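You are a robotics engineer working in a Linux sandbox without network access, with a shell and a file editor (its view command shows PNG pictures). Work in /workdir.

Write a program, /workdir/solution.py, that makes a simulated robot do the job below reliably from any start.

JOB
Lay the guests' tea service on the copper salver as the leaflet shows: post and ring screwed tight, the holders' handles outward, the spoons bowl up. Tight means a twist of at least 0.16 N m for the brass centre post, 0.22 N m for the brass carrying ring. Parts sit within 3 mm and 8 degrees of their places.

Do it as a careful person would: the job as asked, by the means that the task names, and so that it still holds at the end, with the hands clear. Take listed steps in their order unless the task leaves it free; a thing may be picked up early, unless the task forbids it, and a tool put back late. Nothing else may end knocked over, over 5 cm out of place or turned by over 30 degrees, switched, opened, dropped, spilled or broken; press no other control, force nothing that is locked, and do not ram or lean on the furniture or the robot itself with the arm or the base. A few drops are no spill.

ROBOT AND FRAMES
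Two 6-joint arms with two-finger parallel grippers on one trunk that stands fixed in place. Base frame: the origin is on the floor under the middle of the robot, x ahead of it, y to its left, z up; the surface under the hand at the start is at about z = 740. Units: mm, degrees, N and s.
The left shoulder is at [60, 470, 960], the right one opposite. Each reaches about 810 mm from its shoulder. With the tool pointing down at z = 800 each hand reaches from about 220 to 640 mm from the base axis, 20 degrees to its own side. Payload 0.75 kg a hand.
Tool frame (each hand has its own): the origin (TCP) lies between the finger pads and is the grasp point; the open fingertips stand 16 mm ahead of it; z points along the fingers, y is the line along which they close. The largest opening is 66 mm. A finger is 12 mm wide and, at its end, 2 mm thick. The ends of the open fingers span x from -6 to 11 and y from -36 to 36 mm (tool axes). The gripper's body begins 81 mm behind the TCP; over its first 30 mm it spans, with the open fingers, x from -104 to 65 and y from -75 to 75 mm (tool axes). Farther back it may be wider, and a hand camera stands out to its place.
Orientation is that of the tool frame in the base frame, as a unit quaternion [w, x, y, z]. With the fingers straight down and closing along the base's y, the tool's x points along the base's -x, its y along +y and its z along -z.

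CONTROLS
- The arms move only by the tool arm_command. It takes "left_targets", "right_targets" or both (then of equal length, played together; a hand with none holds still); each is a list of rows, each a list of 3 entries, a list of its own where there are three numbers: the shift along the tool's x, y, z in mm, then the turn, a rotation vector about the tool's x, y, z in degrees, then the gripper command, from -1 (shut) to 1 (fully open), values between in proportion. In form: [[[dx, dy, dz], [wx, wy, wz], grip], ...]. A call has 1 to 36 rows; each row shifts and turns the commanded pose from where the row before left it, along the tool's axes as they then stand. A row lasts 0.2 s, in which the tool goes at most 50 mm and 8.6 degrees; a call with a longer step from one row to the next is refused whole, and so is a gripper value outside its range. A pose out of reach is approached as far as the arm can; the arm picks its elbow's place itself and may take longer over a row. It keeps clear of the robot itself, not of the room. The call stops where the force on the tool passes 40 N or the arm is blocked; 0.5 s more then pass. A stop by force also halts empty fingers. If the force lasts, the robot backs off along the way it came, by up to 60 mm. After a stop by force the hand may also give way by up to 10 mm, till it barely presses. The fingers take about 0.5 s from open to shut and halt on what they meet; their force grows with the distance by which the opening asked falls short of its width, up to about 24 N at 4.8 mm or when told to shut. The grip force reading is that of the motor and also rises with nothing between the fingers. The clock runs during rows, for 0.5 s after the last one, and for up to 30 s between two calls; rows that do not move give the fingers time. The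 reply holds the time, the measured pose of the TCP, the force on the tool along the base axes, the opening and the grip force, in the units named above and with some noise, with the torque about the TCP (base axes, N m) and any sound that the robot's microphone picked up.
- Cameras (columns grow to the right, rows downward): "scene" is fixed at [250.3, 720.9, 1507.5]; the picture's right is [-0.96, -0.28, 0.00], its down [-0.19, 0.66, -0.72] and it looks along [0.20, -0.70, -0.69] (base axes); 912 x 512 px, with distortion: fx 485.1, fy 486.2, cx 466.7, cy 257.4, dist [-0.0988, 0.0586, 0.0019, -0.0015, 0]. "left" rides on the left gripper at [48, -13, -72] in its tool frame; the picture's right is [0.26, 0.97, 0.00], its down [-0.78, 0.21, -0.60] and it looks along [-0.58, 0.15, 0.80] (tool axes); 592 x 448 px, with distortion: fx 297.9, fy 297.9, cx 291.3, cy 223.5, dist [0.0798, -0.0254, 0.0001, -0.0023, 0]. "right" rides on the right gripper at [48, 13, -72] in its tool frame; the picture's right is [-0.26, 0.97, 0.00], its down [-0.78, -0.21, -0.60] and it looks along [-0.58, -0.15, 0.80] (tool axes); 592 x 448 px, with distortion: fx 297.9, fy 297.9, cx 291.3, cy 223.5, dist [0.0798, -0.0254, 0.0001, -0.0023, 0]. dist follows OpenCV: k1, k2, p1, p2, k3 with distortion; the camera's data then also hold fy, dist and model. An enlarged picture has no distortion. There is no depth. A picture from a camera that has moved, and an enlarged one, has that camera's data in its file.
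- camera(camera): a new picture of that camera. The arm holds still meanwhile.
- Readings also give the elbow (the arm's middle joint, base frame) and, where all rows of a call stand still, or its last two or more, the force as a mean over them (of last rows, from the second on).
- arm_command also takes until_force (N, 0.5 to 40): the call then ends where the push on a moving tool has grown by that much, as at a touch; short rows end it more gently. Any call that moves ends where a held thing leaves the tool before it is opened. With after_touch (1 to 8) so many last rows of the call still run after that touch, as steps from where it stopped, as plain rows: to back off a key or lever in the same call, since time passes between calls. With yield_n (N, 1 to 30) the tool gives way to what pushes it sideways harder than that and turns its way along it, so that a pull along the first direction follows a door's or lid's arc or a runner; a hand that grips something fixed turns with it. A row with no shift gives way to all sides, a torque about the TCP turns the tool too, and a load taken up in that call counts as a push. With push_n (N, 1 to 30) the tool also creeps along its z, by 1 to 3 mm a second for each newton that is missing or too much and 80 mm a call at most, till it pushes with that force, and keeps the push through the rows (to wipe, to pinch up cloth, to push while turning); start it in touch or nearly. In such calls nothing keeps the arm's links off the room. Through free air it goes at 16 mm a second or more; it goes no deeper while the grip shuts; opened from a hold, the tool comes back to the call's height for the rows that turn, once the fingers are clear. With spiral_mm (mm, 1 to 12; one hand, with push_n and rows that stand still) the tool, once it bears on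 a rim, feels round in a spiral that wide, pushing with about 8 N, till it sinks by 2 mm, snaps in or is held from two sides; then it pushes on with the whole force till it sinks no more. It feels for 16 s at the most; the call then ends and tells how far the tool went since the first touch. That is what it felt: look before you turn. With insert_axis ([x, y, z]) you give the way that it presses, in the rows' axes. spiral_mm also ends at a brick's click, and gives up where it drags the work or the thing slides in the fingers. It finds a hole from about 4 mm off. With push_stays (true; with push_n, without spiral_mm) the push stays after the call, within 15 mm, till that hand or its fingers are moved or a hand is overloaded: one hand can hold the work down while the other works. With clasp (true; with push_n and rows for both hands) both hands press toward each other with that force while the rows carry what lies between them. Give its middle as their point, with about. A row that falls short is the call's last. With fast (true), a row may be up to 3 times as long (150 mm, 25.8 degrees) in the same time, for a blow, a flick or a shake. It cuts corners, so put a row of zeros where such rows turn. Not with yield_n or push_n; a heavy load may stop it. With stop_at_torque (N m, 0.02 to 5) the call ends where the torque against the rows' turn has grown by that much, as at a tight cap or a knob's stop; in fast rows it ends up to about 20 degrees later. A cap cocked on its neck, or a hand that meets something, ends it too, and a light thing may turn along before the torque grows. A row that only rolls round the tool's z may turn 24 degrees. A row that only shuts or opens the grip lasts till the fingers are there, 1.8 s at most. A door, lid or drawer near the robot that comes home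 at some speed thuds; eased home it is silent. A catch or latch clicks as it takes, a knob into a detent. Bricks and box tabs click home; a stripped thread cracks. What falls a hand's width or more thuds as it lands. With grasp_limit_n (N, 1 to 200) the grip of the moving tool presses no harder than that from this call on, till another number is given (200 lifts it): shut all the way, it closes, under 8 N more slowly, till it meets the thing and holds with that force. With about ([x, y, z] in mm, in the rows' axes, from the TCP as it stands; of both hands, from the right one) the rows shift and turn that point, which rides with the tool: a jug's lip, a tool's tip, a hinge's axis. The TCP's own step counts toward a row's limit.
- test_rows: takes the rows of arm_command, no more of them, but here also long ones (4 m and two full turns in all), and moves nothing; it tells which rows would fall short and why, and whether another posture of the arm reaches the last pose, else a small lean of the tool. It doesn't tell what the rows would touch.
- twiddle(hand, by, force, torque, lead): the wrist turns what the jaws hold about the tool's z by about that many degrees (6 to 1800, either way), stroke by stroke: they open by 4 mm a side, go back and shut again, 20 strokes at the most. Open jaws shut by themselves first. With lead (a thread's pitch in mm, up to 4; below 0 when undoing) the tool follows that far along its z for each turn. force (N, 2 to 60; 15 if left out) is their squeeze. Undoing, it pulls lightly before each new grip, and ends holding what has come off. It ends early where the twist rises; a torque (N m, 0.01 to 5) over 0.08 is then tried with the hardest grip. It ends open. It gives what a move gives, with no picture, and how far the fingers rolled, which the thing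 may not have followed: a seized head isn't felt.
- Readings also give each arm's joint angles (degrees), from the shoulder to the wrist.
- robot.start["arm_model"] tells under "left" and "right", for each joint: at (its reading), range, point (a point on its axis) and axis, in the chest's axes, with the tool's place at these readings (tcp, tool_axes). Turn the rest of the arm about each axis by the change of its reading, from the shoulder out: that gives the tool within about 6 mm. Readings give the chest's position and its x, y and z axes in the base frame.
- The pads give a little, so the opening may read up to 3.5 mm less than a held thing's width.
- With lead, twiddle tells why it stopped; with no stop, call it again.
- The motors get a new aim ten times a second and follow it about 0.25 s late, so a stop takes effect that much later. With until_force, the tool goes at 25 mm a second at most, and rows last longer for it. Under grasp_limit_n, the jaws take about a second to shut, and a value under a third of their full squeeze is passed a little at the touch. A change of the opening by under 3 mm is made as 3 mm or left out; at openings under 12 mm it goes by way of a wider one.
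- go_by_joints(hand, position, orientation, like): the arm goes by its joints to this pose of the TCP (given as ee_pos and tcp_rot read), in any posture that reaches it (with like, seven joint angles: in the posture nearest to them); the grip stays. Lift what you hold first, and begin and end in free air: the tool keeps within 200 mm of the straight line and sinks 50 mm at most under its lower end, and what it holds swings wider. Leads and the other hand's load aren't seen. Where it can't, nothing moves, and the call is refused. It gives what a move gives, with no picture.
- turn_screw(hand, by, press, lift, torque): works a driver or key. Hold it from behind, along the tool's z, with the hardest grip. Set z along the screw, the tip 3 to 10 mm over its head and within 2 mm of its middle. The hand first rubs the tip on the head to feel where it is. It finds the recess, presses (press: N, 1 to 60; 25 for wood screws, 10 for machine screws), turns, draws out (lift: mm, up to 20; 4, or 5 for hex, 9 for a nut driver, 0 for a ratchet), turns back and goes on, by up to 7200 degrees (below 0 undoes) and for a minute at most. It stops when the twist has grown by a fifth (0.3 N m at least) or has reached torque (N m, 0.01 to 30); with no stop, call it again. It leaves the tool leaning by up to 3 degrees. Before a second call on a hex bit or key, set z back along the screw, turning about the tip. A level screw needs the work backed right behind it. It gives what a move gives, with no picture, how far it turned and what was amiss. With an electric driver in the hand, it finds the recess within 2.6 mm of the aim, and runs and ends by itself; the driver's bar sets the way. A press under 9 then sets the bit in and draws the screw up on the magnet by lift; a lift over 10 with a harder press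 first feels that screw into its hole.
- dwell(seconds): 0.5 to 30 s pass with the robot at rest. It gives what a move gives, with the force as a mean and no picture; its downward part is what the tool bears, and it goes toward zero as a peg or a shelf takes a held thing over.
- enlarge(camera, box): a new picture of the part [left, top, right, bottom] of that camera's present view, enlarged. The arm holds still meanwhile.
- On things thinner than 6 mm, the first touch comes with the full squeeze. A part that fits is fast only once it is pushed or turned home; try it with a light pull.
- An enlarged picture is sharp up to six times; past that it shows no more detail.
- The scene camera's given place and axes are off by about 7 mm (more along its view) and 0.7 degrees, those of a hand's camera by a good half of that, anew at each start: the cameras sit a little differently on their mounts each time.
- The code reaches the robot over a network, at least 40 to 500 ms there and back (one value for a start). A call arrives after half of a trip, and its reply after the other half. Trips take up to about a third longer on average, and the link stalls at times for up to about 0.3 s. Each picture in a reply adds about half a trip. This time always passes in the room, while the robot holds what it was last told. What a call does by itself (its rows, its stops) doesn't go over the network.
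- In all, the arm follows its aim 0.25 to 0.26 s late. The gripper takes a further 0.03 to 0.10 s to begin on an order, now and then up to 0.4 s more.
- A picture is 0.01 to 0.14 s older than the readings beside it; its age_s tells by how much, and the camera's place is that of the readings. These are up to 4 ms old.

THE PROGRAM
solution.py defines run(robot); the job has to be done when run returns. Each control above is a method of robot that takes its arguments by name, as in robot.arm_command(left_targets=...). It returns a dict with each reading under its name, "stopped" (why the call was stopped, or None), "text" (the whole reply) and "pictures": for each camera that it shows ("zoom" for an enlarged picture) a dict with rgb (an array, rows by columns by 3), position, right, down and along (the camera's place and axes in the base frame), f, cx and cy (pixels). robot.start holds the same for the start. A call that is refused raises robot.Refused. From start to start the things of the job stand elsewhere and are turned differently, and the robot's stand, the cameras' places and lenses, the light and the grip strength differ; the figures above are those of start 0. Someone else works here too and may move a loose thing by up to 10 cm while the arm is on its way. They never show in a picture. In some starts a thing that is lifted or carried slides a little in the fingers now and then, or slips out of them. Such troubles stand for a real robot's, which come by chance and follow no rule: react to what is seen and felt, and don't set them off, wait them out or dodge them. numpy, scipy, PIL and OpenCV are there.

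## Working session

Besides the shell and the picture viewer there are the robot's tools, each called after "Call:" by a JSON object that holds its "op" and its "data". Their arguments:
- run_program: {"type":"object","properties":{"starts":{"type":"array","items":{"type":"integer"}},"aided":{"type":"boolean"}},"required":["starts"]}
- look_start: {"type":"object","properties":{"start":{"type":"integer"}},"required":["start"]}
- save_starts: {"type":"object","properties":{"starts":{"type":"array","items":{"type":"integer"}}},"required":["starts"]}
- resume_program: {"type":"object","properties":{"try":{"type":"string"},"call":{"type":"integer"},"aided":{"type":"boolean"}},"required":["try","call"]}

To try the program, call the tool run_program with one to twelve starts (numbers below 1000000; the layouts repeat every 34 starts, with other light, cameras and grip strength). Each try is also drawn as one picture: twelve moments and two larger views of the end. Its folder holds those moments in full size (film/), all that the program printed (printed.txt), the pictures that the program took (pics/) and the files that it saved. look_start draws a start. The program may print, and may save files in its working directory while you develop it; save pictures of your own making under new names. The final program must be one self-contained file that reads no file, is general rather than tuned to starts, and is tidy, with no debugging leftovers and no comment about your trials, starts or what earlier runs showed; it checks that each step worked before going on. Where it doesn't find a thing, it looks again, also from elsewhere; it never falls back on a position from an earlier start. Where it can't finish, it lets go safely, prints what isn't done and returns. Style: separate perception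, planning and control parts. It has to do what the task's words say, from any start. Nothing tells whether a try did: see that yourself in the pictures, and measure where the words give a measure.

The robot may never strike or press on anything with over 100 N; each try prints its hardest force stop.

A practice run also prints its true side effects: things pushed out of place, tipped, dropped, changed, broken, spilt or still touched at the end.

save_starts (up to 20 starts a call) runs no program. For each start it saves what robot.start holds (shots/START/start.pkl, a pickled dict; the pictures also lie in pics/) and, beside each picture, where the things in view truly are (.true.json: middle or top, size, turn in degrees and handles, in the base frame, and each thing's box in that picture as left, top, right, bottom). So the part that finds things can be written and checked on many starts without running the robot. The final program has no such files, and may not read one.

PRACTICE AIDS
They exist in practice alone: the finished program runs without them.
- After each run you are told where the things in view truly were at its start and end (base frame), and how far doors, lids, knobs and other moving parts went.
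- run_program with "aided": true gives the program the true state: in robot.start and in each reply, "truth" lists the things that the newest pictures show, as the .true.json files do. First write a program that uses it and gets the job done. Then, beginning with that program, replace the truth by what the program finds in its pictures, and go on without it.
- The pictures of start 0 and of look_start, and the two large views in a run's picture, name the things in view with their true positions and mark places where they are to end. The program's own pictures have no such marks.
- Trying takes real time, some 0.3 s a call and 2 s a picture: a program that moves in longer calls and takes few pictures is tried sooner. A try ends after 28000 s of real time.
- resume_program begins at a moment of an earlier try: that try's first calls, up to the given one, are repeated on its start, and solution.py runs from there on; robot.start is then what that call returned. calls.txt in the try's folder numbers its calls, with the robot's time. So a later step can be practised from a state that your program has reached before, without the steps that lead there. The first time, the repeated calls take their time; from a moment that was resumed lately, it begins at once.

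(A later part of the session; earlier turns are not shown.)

```bash
cd /workdir; sed -n 1,345p src/c_perception.py
```

```text
# ======================================================================================================================
# Perception
# ======================================================================================================================

RANDOM = np.random.default_rng(0)
DIRECTIONS = 8          # edge directions that the response maps tell apart
TEMPLATE_SIZE = 64
TOLL = 15               # the response that clutter gives by chance, which mustn't add up over many views


class View:
    """One undistorted picture of a hand's camera. `mount` and `camera` are filled in by the calibration.

    `beside` tells of the other hand, where that is in the picture: its name, its tool's pose and its opening.
    """

    def __init__(self, hand, picture, joints, opening):
        self.hand, self.joints, self.opening = hand, joints, opening
        self.focal, self.centre = float(picture["f"]), np.array([picture["cx"], picture["cy"]], np.float32)
        self.size = np.array(picture["rgb"].shape[1::-1])
        image = cv2.GaussianBlur(picture["rgb"].astype(np.float32), (0, 0), 0.6)
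        red, green, blue = cv2.split(image)
        total = red + green + blue + 40
        self.features = cv2.merge([np.sqrt(total / 3 - 5) * 0.094, (blue - red) / total * 1.5, (green - red) / total * 2.5])
        self.mount = self.camera = self.maps = self.salver_due = self.beside = None

    @property
    def tool(self):
        return self.camera @ inverse(self.mount)

    def project(self, points):
        return self.focal * points[..., :2] / np.maximum(points[..., 2:], 1) + self.centre

    def sees(self, points):
        """Whether points of the camera's frame are in the picture and not behind a finger or the other hand."""
        pixels = self.project(points)
        seen = (points[:, 2] > 20) & np.all((pixels > 5) & (pixels < self.size - 6), 1)
        seen[seen] = ~fingers_hide(carry(self.mount, points[seen]), self.mount[:3, 3], self.opening, 0.9)
        if self.beside:
            hand, tool, opening = self.beside
            back = inverse(tool) @ self.camera
            behind, eye = carry(back, points[seen]), back[:3, 3]
            seen[seen] = ~(fingers_hide(behind, eye, opening, 2) | GRIPPER_BODY[hand].hides(behind, eye, 4))
        return seen

    def visible_edges(self, shape, pose, others=(), pixels_apart=4.0):
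        """The edge samples in view of a shape at a pose in the camera's frame, behind others (shape, pose)."""
        eye = inverse(pose)[:3, 3]
        return self.shown(shape.edges(eye, pixels_apart * norm(eye - shape.centre) / self.focal), pose, others)

    def shown(self, samples, pose, others):
        samples = samples[self.sees(carry(pose, samples[:, :3]))]
        for other, other_pose in others:
            back = inverse(other_pose)
            samples = samples[~other.hides(carry(back @ pose, samples[:, :3]), back[:3, 3])]
        return samples

    def nearest_edges(self, pixels, along, spread):
        """For each pixel, how far across its direction the most likely edge lies, and how clear that edge is."""
        across = np.column_stack([along[:, 1], -along[:, 0]])
        reach = np.ceil(2.5 * spread) + 2
        offsets = np.arange(-reach, reach + 0.1, 0.5)
        taps = (pixels[:, None, None] + offsets[:, None, None] * across[:, None, None]
                + np.array([-1.5, 0, 1.5])[:, None] * along[:, None, None]).reshape(len(pixels), -1, 2)
        profile = cv2.remap(self.features, taps.astype(np.float32), None, cv2.INTER_LINEAR,
                            borderMode=cv2.BORDER_REPLICATE).reshape(len(pixels), -1, 3, 3).mean(2)
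        slope, offsets = norm(profile[:, 2:] - profile[:, :-2]), offsets[2:-2]
        before, here, after = slope[:, :-2], slope[:, 1:-1], slope[:, 2:]
        merit = ((here >= after) & (here > before)) * here / (here + 0.06) * np.exp(-0.5 * (offsets / spread) ** 2)
        best = np.arange(len(pixels)), merit.argmax(1)
        before, here, after = before[best], here[best], after[best]
        distance = offsets[best[1]] + 0.25 * (before - after) / np.minimum(before - 2 * here + after, -1e-9)
        found = merit[best] > 0
        return np.where(found, distance, 0), found * here ** 2 / (here ** 2 + 0.04 ** 2)

    def misfit(self, samples, pose, spread):
        """Each sample's distance to its edge in the picture, the edge's clarity and the distance's rate of change."""
        points, tangents = carry(pose, samples[:, :3]), samples[:, 3:6] @ pose[:3, :3].T
        slant = points[:, :2] / points[:, 2:]
        along = unit(tangents[:, :2] - slant * tangents[:, 2:])
        distance, clarity = self.nearest_edges(self.project(points), along, spread)
        rate = np.column_stack([along[:, 1], -along[:, 0], along[:, 0] * slant[:, 1] - along[:, 1] * slant[:, 0]])
        rate = (rate * self.focal / points[:, 2:]) @ pose[:3, :3]
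        return distance, clarity, np.hstack([rate, np.cross(samples[:, :3], rate)])

    def response_maps(self):
        """For each direction, by how many per cent an edge near each pixel beats chance; zero on the fingers."""
        if self.maps is None:
            gx, gy = (cv2.Sobel(self.features, cv2.CV_32F, dx, 1 - dx) / 8 for dx in (1, 0))
            xx, yy, xy = (cv2.GaussianBlur(product.sum(2), (0, 0), 0.9) for product in (gx * gx, gy * gy, gx * gy))
            power, angle = np.hypot(xx - yy, 2 * xy), np.arctan2(2 * xy, xx - yy)
            strength = power / (power + 0.015 ** 2) * power / (xx + yy + 1e-9)
            maps = np.array([cv2.GaussianBlur(cv2.dilate(strength * np.maximum(-np.cos(angle - double), 0) ** 2,
                                                         np.ones((3, 3))), (0, 0), 1.3) for double in circle(DIRECTIONS)])
            maps -= 0.15 + 0.6 * cv2.blur(maps.mean(0), (15, 15))
            columns, rows = np.meshgrid(*(np.linspace(0, size - 1, size // 6) for size in self.size))
            rays = np.column_stack([(np.column_stack([columns.ravel(), rows.ravel()]) - self.centre) / self.focal,
                                    np.ones(rows.size)])
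            clear = self.sees(300 * rays).reshape(rows.shape) if self.mount is not None else np.ones(rows.shape)
            self.maps = (100 * maps * (cv2.resize(clear.astype(np.float32), tuple(self.size.tolist())) > 0.9)).astype(np.int8)
            self.maps[:, [0, -1]] = self.maps[:, :, [0, -1]] = 0
        return self.maps

    def discount(self, shape, pose):
        """Takes the edges of a known shape at a pose out of the response maps."""
        pose, known = inverse(self.camera) @ pose, np.zeros(self.size[::-1], np.uint8)
        if self.sees(carry(pose, shape.rims[::9, :3])).any():
            columns, rows = self.project(carry(pose, self.visible_edges(shape, pose, (), 1.5)[:, :3])).round().astype(int).T
            known[rows, columns] = 1
            known = cv2.dilate(known, np.ones((5, 5), np.uint8)) > 0
            self.response_maps()[:, known] = np.minimum(self.response_maps()[:, known], TOLL)

    def response(self, samples, poses, toll=0):
        """The mean response of edge samples (one set, or a set for each pose) at poses in the camera's frame.

        Each sample that is in view pays a `toll`.
        """
        samples, poses = samples.astype(np.float32, copy=False), poses.astype(np.float32)
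        points = poses[:, :3, :3] @ np.swapaxes(samples[..., :3], -1, -2) + poses[:, :3, 3:]
        tangents = poses[:, :3, :3] @ np.swapaxes(samples[..., 3:6], -1, -2)
        depth = np.maximum(points[:, 2], 1)
        x, y = points[:, 0] / depth, points[:, 1] / depth
        angle = np.arctan2(tangents[:, 1] - y * tangents[:, 2], tangents[:, 0] - x * tangents[:, 2])
        width, height = self.size.tolist()
        index = ((angle * (DIRECTIONS / np.pi) + (DIRECTIONS + 0.5)).astype(np.int32) % DIRECTIONS * height
                 + np.clip(y * self.focal + (self.centre[1] + 0.5), 0, height - 1).astype(np.int32)) * width
        index += np.clip(x * self.focal + (self.centre[0] + 0.5), 0, width - 1).astype(np.int32)
        responses = self.response_maps().ravel()[index]
        return np.sum((responses - np.int8(toll) * (responses != 0)) * samples[..., 6], 1) / (100 * samples[..., 6].sum(-1))


def fit(edges_at, poses_of, start, mean, information, spreads):
    """Gauss-Newton on the distances between modelled and pictured edges, with a normal prior on the parameters.

    poses_of(parameters) lists poses in a camera's frame; edges_at(poses) lists the view and the edge samples of each.
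    Returns the parameters, their information matrix, and for each pose the weights of matched and of visible samples.
    """
    state, nudges = start.copy(), np.vstack([np.zeros(len(start)), 1e-5 * np.eye(len(start))])
    for spread in spreads:
        terms = edges_at(poses_of(state))
        for _ in range(2):
            total, pull, matches = information.copy(), information @ (mean - state), []
            for (view, samples), poses in zip(terms, poses_of(state + nudges)):
                if len(samples) < 4:
                    matches.append((0.0, 0.0))
                    continue
                distance, clarity, rate = view.misfit(samples, poses[0], spread)
                weight = samples[:, 6] * clarity / (1 + (distance / (0.8 * spread)) ** 2) ** 2
                weight *= min(1, 130 / (weight.sum() + 1e-9)) / spread ** 2
                rate = rate @ to_step(inverse(poses[0]) @ poses[1:]).T / 1e-5
                total += rate.T @ (rate * weight[:, None])
                pull += rate.T @ (weight * distance)
                matches.append((samples[:, 6] @ (clarity * (np.abs(distance) < 1)), samples[:, 6].sum()))
            state = state + np.linalg.solve(total, pull)
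    return state, total, np.array(matches)


def support(matches):
    """The share of the visible edge samples that lie on edges of the pictures; low where few are visible."""
    matched, visible = np.reshape(matches, (-1, 2)).sum(0)
    return matched / (visible + 4)


def explore(score, mean, spread, count, keep):
    """A random search about the mean, which then narrows; returns the best few parameter sets."""
    trials = mean + np.vstack([np.zeros(len(mean)), RANDOM.normal(size=(count, len(mean))) @ spread.T])
    best = trials[np.argsort(-np.concatenate([score(part) for part in np.array_split(trials, count // 5000 + 1)]))[:16]]
    for scale in (0.3, 0.15, 0.07, 0.03):
        trials = best[:, None] + scale * RANDOM.normal(size=(len(best), 40, len(mean))) @ spread.T
        trials[:, 0] = best
        scores = score(trials.reshape(-1, len(mean))).reshape(len(best), -1)
        best = trials[np.arange(len(best)), scores.argmax(1)]
    return best[np.argsort(-scores.max(1))[:keep]]


def carry_samples(pose, samples, weight):
    return np.column_stack([carry(pose, samples[:, :3]), samples[:, 3:6] @ pose[:3, :3].T, weight * samples[:, 6]])


def thinned(samples, count):
    return samples[np.linspace(0, len(samples) - 1, count).astype(int)]


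class Calibration:
    """A Kalman filter over both arms' joint offsets, give and camera mounts, and the places of mat and salver."""

    ARM = {"left": 0, "right": 16}
    ARM_SPREAD = np.r_[np.array([1.5, 1, 1.5, 3, 1.5, 3.5]) * DEG, np.array([0.15, 0.3, 0.7, 0.7]) * DEG,
                       4, 4, 4, np.full(3, 0.5 * DEG)]
    VIEW_SPREAD = np.r_[0.7, 0.7, 0.7, np.full(3, 0.13 * DEG)]      # what is left unexplained in a single view
    RIDER_WEIGHT = 0.4          # of the edges of a thing on the salver, whose place there is less sure

    def __init__(self):
        self.state = np.r_[np.zeros(32), 460, 120, 0, 0, 0, 0]
        self.covariance = np.diag(np.r_[self.ARM_SPREAD, self.ARM_SPREAD, 70, 80, 3 * DEG, 0.5, 0.5, 0.3 * DEG] ** 2)

    def joint_errors(self, hand, joints, state=None):
        """By how much the true joint angles exceed the readings."""
        own = (self.state if state is None else state)[..., self.ARM[hand]:]
        errors = own[..., :6] + 0 * joints
        errors[..., 1:5] += own[..., 6:10] * weight_torques(hand, joints)[..., 1:5]
        return errors

    def mount(self, hand, state=None):
        return CAMERA_MOUNT[hand] @ to_pose((self.state if state is None else state)[..., self.ARM[hand]:][..., 10:16])

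    def mat(self, state=None):
        state = self.state if state is None else state
        return shift(state[..., 32], state[..., 33], MAT_Z) @ turn(Z, state[..., 34])

    def salver(self, state=None):
        state = self.state if state is None else state
        return self.mat(state) @ shift(state[..., 35], state[..., 36]) @ turn(Z, state[..., 37])

    def camera(self, view, state):
        tool = tool_pose(view.hand, view.joints + self.joint_errors(view.hand, view.joints, state))
        return tool @ self.mount(view.hand, state) @ to_pose(state[..., 38:])

    def loosened(self, distance):
        """The covariance once the salver may have been pushed by about that distance."""
        return self.covariance + np.diag(np.r_[np.zeros(35), distance, distance, min(distance / 150, 9 * DEG)] ** 2)

    def loosen_salver(self, distance):
        self.covariance = self.loosened(distance)

    def push_salver(self, motion):
        self.state[35:37] += (motion @ self.mat()[:3, :3])[:2]
        self.loosen_salver(norm(motion) / 4)

    def fit_mount(self, view):
        """Finds where the camera sits on the hand, from the outline of the open, empty fingers."""
        outline = thinned(fingers_shape(view.opening).rims[:, [0, 1, 2, 3, 4, 5, 13]], 130)

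        def poses_of(state):
            return [inverse(self.mount(view.hand, state))]

        start, = explore(lambda states: view.response(outline, poses_of(states)[0]), self.state,
                         1.2 * np.linalg.cholesky(self.covariance), 4000, 1)
        state, information, matches = fit(lambda poses: [(view, outline)], poses_of, start, self.state,
                                          np.linalg.inv(self.covariance), (3, 2, 1, 1))
        view.maps = None
        if support(matches) > 0.6:
            self.state, self.covariance = state, np.linalg.inv(information)
        return support(matches) > 0.6

    def locate(self, view, things, held=None):
        """Finds the view's camera from the mat, the salver and what sits on it, and learns from it.

        Returns whether they were seen. If the salver is a poor fit, it is also looked for farther off.
        """
        view.mount, view.camera = self.mount(view.hand), self.camera(view, np.r_[self.state, np.zeros(6)])

        def poses_of(state):
            back = inverse(self.camera(view, state))
            return [back @ self.salver(state), back @ self.mat(state)]

        def edges_at(poses):
            bodies = [(SALVER, poses[0])] + [(thing.kind.shape, poses[0] @ inverse(self.salver()) @ thing.pose)
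                                             for thing in things if thing.place is not None]
            riding = len(bodies)
            bodies += [(thing.kind.shape, poses[1] @ inverse(self.mat()) @ thing.pose) for thing in things if thing.place is None]
            bodies += [(held[0].shape, inverse(view.mount) @ held[1])] if held else []
            samples = [carry_samples(inverse(poses[0]) @ pose, view.visible_edges(shape, pose, bodies[:i] + bodies[i + 1:], 7),
                                     self.RIDER_WEIGHT if i else 1) for i, (shape, pose) in enumerate(bodies[:riding])]
            return [(view, np.vstack(samples)), (view, view.visible_edges(MAT, poses[1], bodies, 7))]

        state, information, matches = self.fit_view(view, poses_of, edges_at, 0)
        view.salver_due = matches[0, 1]
        for pushed in (8, 25, 55):
            if view.salver_due > 60 and support(matches[0]) < 0.5:
                other = self.fit_view(view, poses_of, edges_at, pushed)
                if support(other[2][0]) > max(support(matches[0]) + 0.08, 0.48) and other[2][0, 0] > 12 * pushed ** 0.5:
                    state, information, matches = other
        if support(matches) < 0.42 or matches[:, 0].sum() < 10 or matches[0, 1] > 60 and support(matches[0]) < 0.4:
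            return False
        self.state, self.covariance = state[:38], np.linalg.inv(information)[:38, :38]
        view.mount, view.camera = self.mount(view.hand), self.camera(view, state)
        return True

    def fit_view(self, view, poses_of, edges_at, pushed):
        """Fits the state to a view, with a search first where the doubt calls for one. Returns what `fit` does."""
        mean = np.r_[self.state, np.zeros(6)]
        covariance = np.diag(np.r_[np.zeros(38), self.VIEW_SPREAD ** 2])
        covariance[:38, :38] = self.loosened(pushed)
        spread, expected = np.linalg.cholesky(covariance), [samples for _, samples in edges_at(poses_of(mean))]
        salver_doubt, doubt = (norm(view.project(carry(guesses @ inverse(pose), 200 * UP)).std(0)) for guesses, pose
                               in zip(poses_of(mean + RANDOM.normal(size=(60, 44)) @ spread.T), poses_of(mean)))
        widest, starts, spreads = max(doubt, salver_doubt * (len(expected[0]) > 20)), [mean], (3, 1.7, 1)
        if widest > 4.5:
            outlines = [thinned(samples if len(samples) > 20 and doubt < 25 else shape.edges(inverse(pose)[:3, 3], 4), 70)
                        for samples, shape, pose in zip(expected, (SALVER, MAT), poses_of(mean))]
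            starts += list(explore(lambda states: sum(map(view.response, outlines, poses_of(states))), mean, 1.2 * spread,
                                   int(np.clip(10 * widest ** 2, 2000, 40000)), 2))
            spreads = (4, 3, 2, 1.4, 1)
        state, information, matches = max((fit(edges_at, poses_of, start, mean, np.linalg.inv(covariance), spreads)
                                           for start in starts), key=lambda result: result[2][:, 0].sum() * support(result[2]))
        matches[:, 0] *= doubt < 6 or matches[:, 0].sum() > 100
        return state, information, matches


class Thing:
    """A part that has been found. `place` numbers where on the salver it sits, once it does."""

    def __init__(self, kind, pose):
        self.kind, self.pose, self.place, self.tight = kind, pose, None, False

    @property
    def middle(self):
        return carry(self.pose, self.kind.shape.centre)


class World:
    """What is known of the table, and the views that show it as it now is. A thing in a hand isn't among its things."""

    def __init__(self):
        self.calibration, self.things, self.views = Calibration(), [], []

    def locate(self, view, held=None):
        """Finds the view's camera. What was measured against the mat or the salver follows their better estimates."""
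        mat, salver = self.calibration.mat(), self.calibration.salver()
        seen = self.calibration.locate(view, self.things, held)
        with_mat, with_salver = self.calibration.mat() @ inverse(mat), self.calibration.salver() @ inverse(salver)
        for thing in self.things:
            thing.pose = (with_mat if thing.place is None else with_salver) @ thing.pose
        for earlier in self.views:
            earlier.camera = with_mat @ earlier.camera
        return seen

    def of_kind(self, kind):
        return [thing for thing in self.things if thing.kind is kind]

    def others(self, thing):
        return [other for other in self.things if other is not thing]

    def missing(self):
        return [kind for kind in KINDS if len(self.of_kind(kind)) < kind.count]

    def at_place(self, kind, place):
        return next((thing for thing in self.of_kind(kind) if thing.place == place), None)

    def sockets(self):
        """The poses of the salver's tubes and of the stands."""
        return np.vstack([self.calibration.salver() @ TUBES, self.calibration.mat() @ STANDS])
```

```bash
cd /workdir; sed -n 345,690p src/c_perception.py
```

```text
        return np.vstack([self.calibration.salver() @ TUBES, self.calibration.mat() @ STANDS])

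    def empty_sockets(self):
        return [pose for pose in self.sockets() if all(norm(spoon.pose[:2, 3] - pose[:2, 3]) > 12 or tilt_of(spoon.pose) > 20 * DEG
                                                       for spoon in self.of_kind(SPOON))]

    def place_of(self, thing, slack=1.0):
        """The number of the place on the salver that the thing's pose fits, or None; `slack` scales the tolerances.

        A thing on the stud, on the pin or in a tube is guided by that, so it only has to be about there.
        """
        kind = thing.kind
        slack *= 1 if kind in (HOLDER, GLASS, LID) else 2
        waist, rise = (20 if kind is SPOON else kind.height / 2) * UP, THREAD_DEPTH * (kind in TIGHT and not thing.tight)
        for place, pose in enumerate(self.calibration.salver() @ LAYOUT[kind]):
            local = inverse(pose) @ thing.pose
            x, y, z = carry(local, waist) - waist
            angle = np.hypot(tilt_of(local), yaw_of(local) * (kind is HOLDER))
            if np.hypot(x, y) < 2.4 * slack and -4 * slack < z < 3.2 * slack + rise and angle < 6.5 * DEG * slack:
                return place
        return None

    def beyond_mat(self, points):
        """How far points lie outside the mat along its x and y; negative inside."""
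        local = carry(inverse(self.calibration.mat()), points)[..., :2]
        return np.maximum(MAT_EXTENT[0] - local, local - MAT_EXTENT[1])

    def level(self, points):
        """The height of the table, the mat or the salver's floor under the points."""
        on_salver = norm(points[..., :2] - self.calibration.salver()[:2, 3]) < SALVER_RADIUS
        return np.where(self.beyond_mat(points).max(-1) < 0, MAT_Z + SALVER_FLOOR * on_salver, TABLE_Z)

    def bodies(self, without=None):
        """The shapes and poses of all that is known, but for one thing."""
        return ([(other.kind.shape, other.pose) for other in self.others(without)]
                + [(SALVER, self.calibration.salver()), (MAT, self.calibration.mat())])

    def occluders(self, view, thing=None):
        return [(shape, inverse(view.camera) @ pose) for shape, pose in self.bodies(thing)]


def fit_thing(world, views, kind, pose, spread, thing=None, search=0, frame=None):
    """Fits a thing's pose to the views. `spread` is the doubt about its shift and turn in a frame, or about its middle.

    With `search`, so many random poses are tried first. Returns the pose and the matches.
    """
    frame = shift(*carry(pose, kind.shape.centre)) if frame is None else frame
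    backs, others = [inverse(view.camera) for view in views], [world.occluders(view, thing) for view in views]

    def moved(state):
        return frame @ to_pose(state) @ (inverse(frame) @ pose)

    def poses_of(state):
        return [back @ moved(state) for back in backs]

    def edges_at(poses):
        return [(view, view.visible_edges(kind.shape, seen, hiding)) for view, seen, hiding in zip(views, poses, others)]

    zero, spread = np.zeros(6), np.array(spread, float)
    starts = [zero]
    if search:
        outlines = [thinned(kind.shape.edges(inverse(seen)[:3, 3], 2), TEMPLATE_SIZE) for seen in poses_of(zero)]
        starts += list(explore(lambda states: sum(map(View.response, views, outlines, poses_of(states))), zero,
                               np.diag(spread), search, 2))
    state, _, matches = max((fit(edges_at, poses_of, start, zero, np.diag(spread ** -2), (3, 2, 1.3, 1))
                             for start in starts),
                            key=lambda result: support(result[2]) - 0.004 * np.sum((result[0] / spread) ** 2))
    return moved(state), matches


def templates(kind, eyes):
    """Sets of edge samples of the kind for viewpoints in its own frame, from a table by direction."""
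    towards = unit(eyes - kind.shape.centre)
    keys = (np.round(np.arccos(np.clip(towards[:, 2], -1, 1)) / (10 * DEG)).astype(int) * 24
            + np.round(np.arctan2(towards[:, 1], towards[:, 0]) / (15 * DEG)).astype(int) % 24)
    present, index = np.unique(keys, return_inverse=True)
    for key in set(present.tolist()) - set(kind.templates):
        eye = carry(turn(Z, key % 24 * 15 * DEG) @ turn(Y, key // 24 * 10 * DEG), 300 * UP) + kind.shape.centre
        samples = kind.shape.edges(eye, EDGE_SPACING)
        share = np.cumsum(samples[:, 6]) / samples[:, 6].sum()
        kind.templates[key] = samples[np.searchsorted(share, (np.arange(TEMPLATE_SIZE) + 0.5) / TEMPLATE_SIZE)]
        kind.templates[key][:, 6] = 1
    return np.array([kind.templates[key] for key in present.tolist()], np.float32), index


def evidence(views, kind, poses, stride=1):
    """How well the views bear out the kind at each of the poses, from every stride-th sample of its templates."""
    total, middles = np.zeros(len(poses)), carry(poses, kind.shape.centre)
    for view in views:
        back = inverse(view.camera)
        ahead = carry(back, middles)
        pixels = view.project(ahead)
        chosen = np.flatnonzero((ahead[:, 2] > 40) & (norm(ahead) < 480) & np.all((pixels > 0) & (pixels < view.size), 1))
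        for part in np.array_split(chosen, len(chosen) // 8000 + 1) if len(chosen) else ():
            eyes = np.einsum("nji,nj->ni", poses[part, :3, :3], view.camera[:3, 3] - poses[part, :3, 3])
            table, index = templates(kind, eyes)
            total[part] += view.response(table[:, ::stride][index], back @ poses[part], TOLL) * np.minimum(1, 300 / norm(ahead[part]))
    return total


def rest_turns(kind, lean):
    """The orientations in which a thing of the kind may rest with that lean."""
    if lean % 180 == 0:
        return turn(Z, circle(12)[:6] if kind.period == np.pi else np.zeros(1)) @ turn(X, lean * DEG)
    spins = (np.pi / 2 + np.array([-0.9, 0.9]) * np.pi / 2) if kind is HOLDER else np.zeros(1)
    heading, spin = grid(circle(30), spins)
    return turn(Z, heading) @ turn(X, lean * DEG) @ turn(Z, spin)


def stood(kind, turns, spots, levels):
    """Poses with the given orientations, their middles over the spots and their lowest points at the levels."""
    middle, lowest = carry(turns, kind.shape.centre), carry(turns, kind.hull)[..., 2].min(-1)
    return shift(spots[:, 0, None] - middle[:, 0], spots[:, 1, None] - middle[:, 1], levels[:, None] - lowest) @ turns


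def rest_poses(world, kind, lean, spots):
    """The poses in which a loose thing may rest over the spots, also propped on the mat's edge."""
    turns = rest_turns(kind, lean)
    poses = [stood(kind, turns, spots, world.level(spots))]
    beyond, mat = world.beyond_mat(spots), world.calibration.mat()
    outward = np.sign(carry(inverse(mat), spots)[:, :2])
    for axis, side, prop in itertools.product((X, Y), (-1, 1), (12 * DEG, 24 * DEG)):
        near = spots[(np.abs(beyond[:, axis] - 12) < 22) & (beyond[:, 1 - axis] < 15) & (outward[:, axis] == side)]
        tipped = turned_about(np.zeros(3), np.cross(UP, mat[:3, axis] * side) * prop) @ turns
        poses.append(stood(kind, tipped, near, np.full(len(near), TABLE_Z)))
    return np.concatenate([group.reshape(-1, 4, 4) for group in poses])


def settled(world, kind, pose):
    """The pose set exactly into a rest on flat ground if it is close to one, else None."""
    lean = min(kind.rests, key=lambda rest: abs(rest * DEG - tilt_of(pose))) * DEG
    middle = carry(pose, kind.shape.centre)
    rest = turned_about(middle, unit(np.cross(UP, pose[:3, 2])) * (lean - tilt_of(pose))) @ pose
    if kind.period == np.pi and np.sin(lean) > 0.5:
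        rest = rest @ turn(Z, -np.arctan(rest[2, 0] / rest[2, 1]))
    points = carry(rest, kind.hull)
    gaps = points[:, 2] - world.level(points)
    flat = np.ptp(world.level(np.vstack([points[gaps < gaps.min() + 0.5].mean(0), middle]))) == 0
    return shift(z=-gaps.min()) @ rest if flat and abs(lean - tilt_of(pose)) < 5 * DEG and -9 < gaps.min() < 4 else None


LOOSE_SPREAD = (4, 4, 3, 6 * DEG, 6 * DEG, 12 * DEG)
RESTING_SPREAD = (4, 4, 0.4, 0.4 * DEG, 0.4 * DEG, 12 * DEG)
FOUND = 0.5             # the least support with which a thing counts as seen


def handle_found(world, views, pose, thing=None):
    """The pose of an upright holder, turned to where the views show its handle.

    That of a known holder stays about where it was, unless a view plainly shows that it isn't there.
    """
    spins = wrap(circle(72))
    responses = np.array([view.response(HANDLE_EDGES, inverse(view.camera) @ pose @ turn(Z, spins)) for view in views])
    if thing:
        near = np.abs(spins) < 21 * DEG
        plain = [len(view.shown(HANDLE_EDGES, inverse(view.camera) @ pose, world.occluders(view, thing))) > 0.7 * len(HANDLE_EDGES)
                 for view in views]
        if not any(plain):
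            return pose
        responses = responses[plain]
        if responses[:, near].max() > 0.25:
            responses[:, ~near] = -1
    return pose @ turn(Z, spins[responses.sum(0).argmax()])


def refine(world, views, kind, pose, thing=None):
    """Fits a loose thing near the pose, as resting flat if the views allow it. Returns the pose and its matches."""
    merits = {view: view.sees(carry(inverse(view.camera) @ pose, kind.skin[::10])).mean()
              * (1 - norm(view.camera[:3, 3] - pose[:3, 3]) / 600) for view in views}
    views = sorted((view for view in views if merits[view] > max(0.08, 0.5 * max(merits.values()))), key=merits.get)[-3:]
    if not views:
        return pose, np.zeros((1, 2))
    if kind is HOLDER and tilt_of(pose) < 40 * DEG and not thing:
        pose = handle_found(world, views, pose)
    pose, matches = fit_thing(world, views, kind, pose, LOOSE_SPREAD, thing, 300)
    rest = settled(world, kind, pose)
    if rest is not None:
        rest = handle_found(world, views, rest, thing) if kind is HOLDER and tilt_of(rest) < DEG else rest
        sunk, (rest, rest_matches) = rest[2, 3] > pose[2, 3] + 2, fit_thing(world, views, kind, rest, RESTING_SPREAD, thing)
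        if support(rest_matches) > support(matches) - (0.15 if sunk else 0.06):
            return rest, rest_matches
    return pose, matches


def overlaps(kind, pose, thing):
    """Whether a thing of the kind at the pose would take up another one's room."""
    inner = kind.shape.centre + 0.7 * (kind.skin[::4] - kind.shape.centre)
    points = carry(inverse(thing.pose) @ pose, inner)
    return np.mean(np.all(points @ thing.kind.faces[:, :3].T + thing.kind.faces[:, 3] < 0, 1)) > 0.12


def busy_spots(world, views, low, high, step=4.0):
    """The spots of a region of the mat's frame that no view shows to be bare and that some view shows at all."""
    x, y = grid(np.arange(low[0], high[0], step), np.arange(low[1], high[1], step))
    spots = carry(world.calibration.mat(), np.column_stack([x, y, np.full(len(x), 8.0)]))
    bare, shown = np.zeros(len(spots), bool), np.zeros(len(spots), bool)
    for view in views:
        maps, ahead = view.response_maps(), carry(inverse(view.camera), spots)
        to_edge = cv2.distanceTransform(((maps.max(0) < 30) & maps.any(0)).astype(np.uint8), cv2.DIST_L2, 3)
        column, row = np.clip(view.project(ahead), 0, view.size - 1).astype(int).T
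        seen = maps[:, row, column].any(0) & (ahead[:, 2] > 40) & (norm(ahead) < 480)
        bare |= seen & (to_edge[row, column] * ahead[:, 2] / view.focal > 30)
        shown |= seen
    return spots[shown & ~bare]


def distinctness(world, views, kind, pose):
    """How well the edges of a thing at the pose stand out from clutter; nothing for a glass without its blue band."""
    responses, weights, tints = [0.0], [1.0], [[-1.0]]
    for view in views:
        seen = inverse(view.camera) @ pose
        samples = view.visible_edges(kind.shape, seen, world.occluders(view), 2)
        if norm(seen[:3, 3]) < 450 and len(samples) > 20:
            band = carry(seen, GLASS_BAND)
            columns, rows = view.project(band[view.sees(band)]).round().astype(int).T
            responses, weights = responses + [view.response(samples, seen[None])[0]], weights + [samples[:, 6].sum()]
            tints.append(view.features[rows, columns, 1])
    return np.average(responses, weights=weights) * (kind is not GLASS or np.percentile(np.concatenate(tints), 85) > 0.03)


def detect(world, views, kind, lean, spots):
    """Adds to the world the things of the kind with that lean which the views show, while some are missing."""
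    for thing in world.things:
        if thing.place is None and thing.kind is not SPOON:
            spots = spots[norm(spots[:, :2] - thing.middle[:2]) > 0.75 * thing.kind.hull[:, 1].max() + 4]
    if not len(spots) or len(world.of_kind(kind)) >= kind.count:
        return
    poses = rest_poses(world, kind, lean, spots)
    poses = poses[np.argsort(-evidence(views, kind, poses, 6))[:max(3000, len(poses) // 40)]]
    scores = evidence(views, kind, poses)
    candidates = []
    for _ in range(kind.count - len(world.of_kind(kind)) + 4):
        if not len(poses) or scores.max() < 0.03:
            break
        pose = poses[scores.argmax()]
        apart = norm(carry(poses, kind.shape.centre) - carry(pose, kind.shape.centre)) > 14
        poses, scores = poses[apart], scores[apart]
        pose, matches = refine(world, views, kind, pose)
        if support(matches) > 0.9 * FOUND and matches[:, 0].sum() > 25:
            candidates.append((support(matches) + distinctness(world, views, kind, pose), pose))
    for merit, pose in sorted(candidates, key=lambda candidate: -candidate[0]):
        if (merit > 0.88 and len(world.of_kind(kind)) < kind.count
                and not any(overlaps(kind, pose, thing) for thing in world.things)):
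            world.things.append(Thing(kind, pose))
            for view in views:
                view.discount(kind.shape, pose)


def fit_spoon(world, views, pose, thing=None):
    """Fits a spoon that stands in a stand or a tube near the pose, however it leans. Returns the pose and its matches."""
    socket = min(world.sockets(), key=lambda socket: norm(socket[:2, 3] - pose[:2, 3]))
    if norm(socket[:2, 3] - pose[:2, 3]) > 12:
        return pose, np.zeros((1, 2))
    fits = []
    for spins in [[yaw_of(pose)]] * bool(thing) + [circle(24)[:12]]:
        lean, heading, spin = grid(np.array([0, 4 * DEG]), circle(6), spins)
        poses = shift(*socket[:3, 3]) @ turn(Z, heading) @ turn(X, lean) @ turn(Z, spin - heading)
        fits.append(fit_thing(world, views, SPOON, poses[evidence(views, SPOON, poses).argmax()],
                              (0.8, 0.8, 0.5, 2.5 * DEG, 2.5 * DEG, 10 * DEG), thing, 300, shift(*socket[:3, 3] + 20 * UP)))
    return fits[-1] if support(fits[-1][1]) > support(fits[0][1]) + 0.1 else fits[0]


def fit_seated(world, views, kind, pose, thing=None):
    """Fits a thing that stands near the pose, in or on another one. Returns its pose and the matches."""
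    if kind is SPOON:
        return fit_spoon(world, views, pose, thing)
    if kind is HOLDER:
        pose = handle_found(world, views, pose, thing)
    elif kind.period and not thing:
        spun = pose @ turn(Z, circle(72)[:36])
        pose = spun[evidence(views, kind, spun).argmax()]
    return fit_thing(world, views, kind, pose, (2, 2, 3, 3 * DEG, 3 * DEG, 6 * DEG), thing, 300)


def measure(world, views, thing):
    """Corrects the pose of a known thing from the views. Returns whether they show it there."""
    if thing.place is not None or thing.kind is SPOON and tilt_of(thing.pose) < 20 * DEG:
        pose, matches = fit_seated(world, views, thing.kind, thing.pose, thing)
    else:
        pose, matches = refine(world, views, thing.kind, thing.pose, thing)
    if support(matches) > FOUND:
        thing.pose = pose
    return support(matches) > FOUND


def vanished(world, view):
    """The known things of which the view should show a good part, and that aren't there."""
    gone = []
    for thing in world.things:
        pose = inverse(view.camera) @ thing.pose
        if norm(pose[:3, 3]) < 330 and view.sees(carry(pose, thing.kind.skin[::10])).mean() > 0.6:
            samples = view.visible_edges(thing.kind.shape, pose, world.occluders(view, thing))
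            if samples[:, 6].sum() > 60:
                distance, clarity, _ = view.misfit(samples, pose, 2.0)
                if samples[:, 6] @ (clarity * (np.abs(distance) < 2)) < FOUND * samples[:, 6].sum():
                    fitted = fit_thing(world, [view], thing.kind, thing.pose, LOOSE_SPREAD, thing, 300)
                    gone += [thing] * int(support(fitted[1]) < 0.7 * FOUND)
    return gone


USUAL_RESTS = ((HOLDER, 0), (DISH, 0), (LID, 0), (GLASS, 0), (POST, 0), (RING, 0), (RING, 99), (GLASS, 86))


def recognise(world, low, high, anyhow):
    """Adds the missing things that the world's views show in a region of the mat's frame.

    With `anyhow`, they may also be on the salver, or lie in a way that only a fall brings about.
    """
    salver = world.calibration.salver()
    seats = [(SPOON, socket) for socket in world.empty_sockets() if anyhow or norm((socket - salver)[:2, 3]) > SALVER_RADIUS]
    seats += [(kind, pose) for kind in KINDS[:-1] if anyhow
              for place, pose in enumerate(salver @ LAYOUT[kind]) if not world.at_place(kind, place)]
    for kind, seat in seats:
        if kind in world.missing():
            pose, matches = fit_seated(world, world.views, kind, seat)
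            if support(matches) > FOUND * (1 if anyhow else 0.85):
                world.things.append(Thing(kind, pose))
                world.things[-1].place = world.place_of(world.things[-1])
    spots = busy_spots(world, world.views, low, high)
    for view, (shape, pose) in itertools.product(world.views, world.bodies()):
        view.discount(shape, pose)
    x, y, _ = carry(inverse(world.calibration.mat()), spots).T
    pictured = (x > LEAFLET_FOOT - 8) & (y > LEAFLET_SPAN[0]) & (y < LEAFLET_SPAN[1] - 75)
    spots = spots[~pictured & (anyhow | (norm(spots[:, :2] - salver[:2, 3]) > SALVER_RADIUS + 8))]
    unusual = tuple((kind, lean) for kind in KINDS for lean in kind.rests if (kind, lean) not in USUAL_RESTS + ((SPOON, 0),))
    for kind, lean in USUAL_RESTS + unusual * anyhow:
        detect(world, world.views, kind, lean, spots)


HELD_SPREAD = (2.5, 0.8, 2, 3 * DEG, 5 * DEG, 5 * DEG)
EDGE_ON_SPREAD = (0.2, 0.8, 0.2, 3 * DEG, 0.1 * DEG, 2 * DEG)       # a hand's own camera can't tell how a spoon swings


def fit_held(world, views, kind, in_hand):
    """The pose in the tool's frame of a thing between the fingers, near the given one; None if it isn't seen there.

    The first of the views is that of the hand itself.
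    """
    tool, opening = views[0].tool, views[0].opening
    spread = np.array(EDGE_ON_SPREAD if kind is SPOON and len(views) == 1 else HELD_SPREAD)
    for looseness, search in ((1, 300), (2.2, 3000), (5, 10000)):
        pose, matches = fit_thing(world, views, kind, tool @ in_hand, looseness * spread, search=search, frame=tool)
        width, middle = pinch(carry(inverse(tool) @ pose, kind.fine_skin), opening + 8)
        if min(support(matches), support(matches[-1])) > 0.42 + 0.03 * looseness and abs(width - opening) < 5 and abs(middle) < 3:
            return inverse(tool) @ pose
    return None
```

```bash
cd /workdir; grep -h "seated spoon" runs/028_start*/out.txt | awk '{ $1="";$2="";$3=""; print }' | sed 's/  */ /g' | cut -c1-170 | awk 'NR%1==0' | grep -v "\]\], \[" | head -70
```

```text
 seated spoon [630.8 -67.3 751.8] t6.1 y88 moved [ 1.5 -0.4 -0.2] sup 0.74 [[0.0, 0.0], [0.0, 0.0], [0.0, 0.0], [0.0, 0.0], [0.0, 0.0], [0.0, 0.0], [2.0, 6.0], [0.0, 0.0]
 seated spoon [ 630.6 -109.3 751.5] t6.1 y87 moved [ 1.5 -0.5 -0.5] sup 0.73 [[0.0, 0.0], [0.0, 0.0], [0.0, 0.0], [0.0, 0.0], [0.0, 0.0], [0.0, 0.0], [0.0, 0.0], [0.0, 0.
 seated spoon [ 630.5 -150.2 751.4] t6.1 y90 moved [ 1.6 0.7 -0.6] sup 0.71 [[0.0, 0.0], [0.0, 0.0], [0.0, 0.0], [0.0, 0.0], [0.0, 0.0], [0.0, 0.0], [0.0, 0.0], [0.0, 0.0
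 seated spoon [ 630.5 -193. 751.7] t6.3 y89 moved [ 1.8 -0.2 -0.3] sup 0.74 [[0.0, 0.0], [0.0, 0.0], [0.0, 0.0], [0.0, 0.0], [0.0, 0.0], [0.0, 0.0], [0.0, 0.0], [0.0, 0.0
 seated spoon [630.2 -66.1 751.8] t6.2 y84 moved [-0.6 1.2 -0. ] sup 0.59 [[53.0, 87.0]]
 seated spoon [629.6 -66. 751.8] t5.8 y85 moved [-0.7 0. 0. ] sup 0.62 [[66.0, 102.0]]
 seated spoon [388.9 150.8 756. ] t0.2 y62 moved [-0.1 0.3 -0.1] sup 0.68 [[66.0, 93.0]]
 seated spoon [389.2 150.8 756. ] t0.2 y62 moved [0.3 0. 0. ] sup 0.68 [[66.0, 92.0]]
 seated spoon [387.1 150.9 756.1] t0.3 y64 moved [-2.1 0.1 0.1] sup 0.64 [[63.0, 94.0]]
 seated spoon [522.3 155.4 756. ] t4.7 y-46 moved [-1.5 0.1 -1.9] sup 0.57 [[57.0, 96.0]]
 seated spoon [ 628. -108.9 752. ] t3.8 y87 moved [-2.4 0.5 0.5] sup 0.53 [[45.0, 81.0]]
 seated spoon [ 629.1 -108. 752.1] t4.8 y88 moved [1.2 1. 0.1] sup 0.63 [[62.0, 95.0]]
 seated spoon [389. 152.3 756. ] t4.6 y42 moved [-2.4 1.3 1.6] sup 0.64 [[54.0, 80.0]]
 seated spoon [ 628.5 -151.3 752. ] t5.5 y81 moved [-1.5 -0.8 0.6] sup 0.53 [[50.0, 90.0]]
 seated spoon [ 629. -150.5 751.9] t6.1 y80 moved [ 0.6 0.8 -0.1] sup 0.73 [[79.0, 105.0]]
 seated spoon [527.6 22.9 756.1] t4.9 y56 moved [ 0.3 -0.3 1.7] sup 0.47 [[44.0, 90.0]]
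 seated spoon [394.6 18.5 755.7] t4.6 y11 moved [ 0.3 -0.1 -0.3] sup 0.22 [[0.0, 0.0], [4.0, 36.0], [21.0, 59.0], [6.0, 42.0]]
 seated spoon [527.6 24.4 755.8] t5.8 y47 moved [ 0.5 0.6 -0.2] sup 0.6 [[43.0, 68.0], [36.0, 57.0], [28.0, 57.0], [25.0, 32.0]]
 seated spoon [ 628.1 -192.9 752. ] t5.3 y90 moved [-1.4 0.7 0.3] sup 0.57 [[45.0, 75.0]]
 seated spoon [ 628.3 -194.2 752. ] t5.4 y89 moved [ 0.2 -1.3 0.1] sup 0.47 [[45.0, 91.0]]
 seated spoon [394.2 18.6 756. ] t0.0 y0 moved [0. 0. 0.] sup 0.0 [[0.0, 0.0], [0.0, 0.0], [0.0, 0.0]]
 seated spoon [628.3 -67.2 752. ] t3.2 y135 moved [-0.2 0.3 0. ] sup 0.13 [[7.0, 22.0], [3.0, 19.0], [2.0, 43.0]]
 seated spoon [ 629.5 -110. 752. ] t3.6 y133 moved [ 1.2 -0.6 -0. ] sup 0.19 [[20.0, 71.0], [1.0, 11.0], [4.0, 50.0]]
 seated spoon [ 629. -151.7 752. ] t5.5 y88 moved [ 1. -0.3 0. ] sup 0.22 [[34.0, 61.0], [7.0, 65.0], [1.0, 59.0]]
 seated spoon [ 628.8 -193.9 751.4] t5.3 y81 moved [ 1.1 -0.4 -0.6] sup 0.59 [[38.0, 69.0], [41.0, 58.0], [25.0, 45.0]]
 seated spoon [ 627. -194.1 752. ] t3.3 y72 moved [-1.9 -0.2 0.6] sup 0.54 [[28.0, 47.0]]
 seated spoon [ 628.9 -193.4 752.1] t6.0 y88 moved [1.9 0.7 0.1] sup 0.82 [[100.0, 118.0]]
 seated spoon [394.7 18.2 756. ] t3.6 y171 moved [-0.4 0.3 0.9] sup 0.58 [[53.0, 87.0]]
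 seated spoon [520.4 155.1 755.7] t5.9 y-49 moved [-1.3 -0.6 -0.3] sup 0.65 [[19.0, 33.0], [10.0, 12.0], [31.0, 37.0], [36.0, 57.0], [11.0, 19.0], [41.0, 65.0]]
 seated spoon [389.2 151.4 755.5] t3.9 y44 moved [ 0.5 -0.2 -0.5] sup 0.66 [[0.0, 0.0], [0.0, 0.0], [5.0, 6.0], [50.0, 69.0], [50.0, 75.0], [42.0, 66.0]]
 seated spoon [528.5 22.6 755.3] t6.8 y40 moved [ 0.9 -1.3 -0.6] sup 0.56 [[28.0, 68.0], [44.0, 55.0], [12.0, 38.0], [27.0, 41.0], [34.0, 47.0], [27.0, 54.0]]
 seated spoon [394.5 18.4 755.2] t3.9 y155 moved [ 0.1 0.4 -0.8] sup 0.63 [[40.0, 64.0], [56.0, 78.0], [35.0, 57.0], [0.0, 0.0], [9.0, 10.0], [28.0, 55.0]]
 seated spoon [678.3 34.7 751.5] t5.5 y85 moved [ 1.5 -0.1 -0.5] sup 0.62 [[18.0, 24.0], [0.0, 0.0], [13.0, 26.0], [0.0, 0.0], [12.0, 15.0], [0.0, 0.0], [20.0, 46.0], [0.
 seated spoon [677.5 -6.6 751.7] t4.8 y98 moved [ 0.9 0.6 -0.3] sup 0.62 [[17.0, 23.0], [0.0, 0.0], [17.0, 21.0], [0.0, 0.0], [0.0, 0.0], [0.0, 0.0], [16.0, 33.0], [0.0, 
 seated spoon [677. -49.5 752.4] t4.4 y89 moved [ 0.6 -0.2 0.4] sup 0.61 [[0.0, 0.0], [0.0, 0.0], [11.0, 12.0], [0.0, 0.0], [0.0, 0.0], [0.0, 0.0], [5.0, 9.0], [0.0, 0.0]
 seated spoon [677. -91.5 752. ] t4.3 y105 moved [ 0.7 -0.3 0. ] sup 0.67 [[0.0, 0.0], [0.0, 0.0], [0.0, 0.0], [0.0, 0.0], [0.0, 0.0], [0.0, 0.0], [0.0, 0.0], [0.0, 0.0],
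 seated spoon [677.6 -9.3 751.9] t6.5 y89 moved [ 0.7 -1.3 0.2] sup 0.81 [[69.0, 81.0]]
 seated spoon [677.4 -9.8 752. ] t6.4 y88 moved [ 0. -0.1 0.1] sup 0.74 [[68.0, 88.0]]
 seated spoon [445.2 111.4 756.1] t14.9 y154 moved [3.3 1.6 2.2] sup 0.49 [[41.0, 80.0]]
 seated spoon [569. 249.2 755.9] t3.8 y-5 moved [ 0. -0.2 -0.1] sup 0.35 [[2.0, 6.0], [9.0, 26.0], [0.0, 0.0], [15.0, 41.0]]
 seated spoon [436.9 242.2 756.1] t4.2 y1 moved [ 0.7 -0.7 0.1] sup 0.21 [[0.0, 7.0], [0.0, 0.0], [11.0, 29.0], [14.0, 77.0]]
 seated spoon [442.6 110.8 756.1] t5.8 y166 moved [-0.1 0.6 0.1] sup 0.26 [[11.0, 19.0], [5.0, 18.0], [18.0, 69.0], [6.0, 47.0]]
 seated spoon [573.6 116.9 756.3] t9.7 y104 moved [-1.9 0.3 0.3] sup 0.27 [[8.0, 15.0], [19.0, 51.0], [2.0, 17.0], [7.0, 45.0]]
 seated spoon [676.4 -8.7 752. ] t4.5 y16 moved [0.2 0.1 0. ] sup 0.14 [[0.0, 0.0], [0.0, 0.0], [0.0, 0.0], [5.0, 34.0]]
 seated spoon [633.5 84.8 751.9] t4.5 y89 moved [ 0.6 0.2 -0.1] sup 0.57 [[16.0, 27.0], [0.0, 0.0], [0.0, 0.0], [0.0, 0.0], [0.0, 0.0], [28.0, 55.0], [0.0, 0.0], [0.0, 0.
 seated spoon [634. 42.2 751.7] t5.5 y83 moved [ 1.2 -0.4 -0.3] sup 0.68 [[20.0, 27.0], [0.0, 0.0], [0.0, 0.0], [22.0, 32.0], [0.0, 0.0], [15.0, 36.0], [0.0, 0.0], [0.0, 
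 seated spoon [634.4 0.6 751.6] t5.6 y93 moved [ 1.5 -0.1 -0.4] sup 0.69 [[18.0, 25.0], [0.0, 0.0], [0.0, 0.0], [18.0, 40.0], [0.0, 0.0], [0.0, 0.0], [0.0, 0.0], [0.0, 0.
 seated spoon [634.2 -41.4 752.1] t5.5 y93 moved [ 1.4 -0.1 0.1] sup 0.65 [[0.0, 0.0], [0.0, 0.0], [0.0, 0.0], [9.0, 17.0], [0.0, 0.0], [0.0, 0.0], [0.0, 0.0], [0.0, 0.0]
 seated spoon [634.1 1.5 752. ] t6.4 y93 moved [0.1 0.3 0.4] sup 0.64 [[54.0, 80.0]]
 seated spoon [634.2 1.6 752. ] t6.5 y93 moved [ 0.1 0. -0. ] sup 0.59 [[53.0, 86.0]]
 seated spoon [558.6 283. 756. ] t4.8 y97 moved [-1.2 -0.2 2.5] sup 0.25 [[22.0, 84.0]]
 seated spoon [558.2 284.4 755.8] t1.2 y124 moved [-0.9 1. -0.2] sup 0.52 [[42.0, 70.0], [26.0, 54.0], [13.0, 29.0]]
 seated spoon [633.4 43.2 752. ] t4.7 y94 moved [-0.5 0.5 0.3] sup 0.61 [[55.0, 87.0]]
 seated spoon [633.7 42.4 752. ] t4.6 y98 moved [ 0.3 -0.8 -0. ] sup 0.65 [[54.0, 80.0]]
 seated spoon [633.1 43.2 752. ] t4.4 y90 moved [-0.5 0.8 0. ] sup 0.53 [[48.0, 86.0]]
 seated spoon [633.5 42.7 752.1] t4.7 y84 moved [ 0.4 -0.5 0. ] sup 0.55 [[47.0, 82.0]]
 seated spoon [427.5 284.4 756. ] t3.0 y-136 moved [-1.3 0.1 -0. ] sup 0.5 [[48.0, 93.0]]
 seated spoon [426.1 284.4 756.5] t2.9 y43 moved [-0.8 -0.4 0.5] sup 0.56 [[44.0, 76.0], [43.0, 70.0], [33.0, 64.0]]
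 seated spoon [633. -41.6 751.5] t5.0 y93 moved [-1.3 -0.8 -0.6] sup 0.58 [[53.0, 86.0]]
 seated spoon [634.1 -40. 751.4] t5.4 y93 moved [ 1.2 1.6 -0.1] sup 0.52 [[55.0, 102.0]]
 seated spoon [396.4 170.3 756. ] t5.3 y-128 moved [-0.6 0.3 1.6] sup 0.59 [[58.0, 94.0]]
 seated spoon [632.8 85.2 752. ] t4.0 y87 moved [-0.7 -0.2 0.1] sup 0.08 [[7.0, 88.0]]
```

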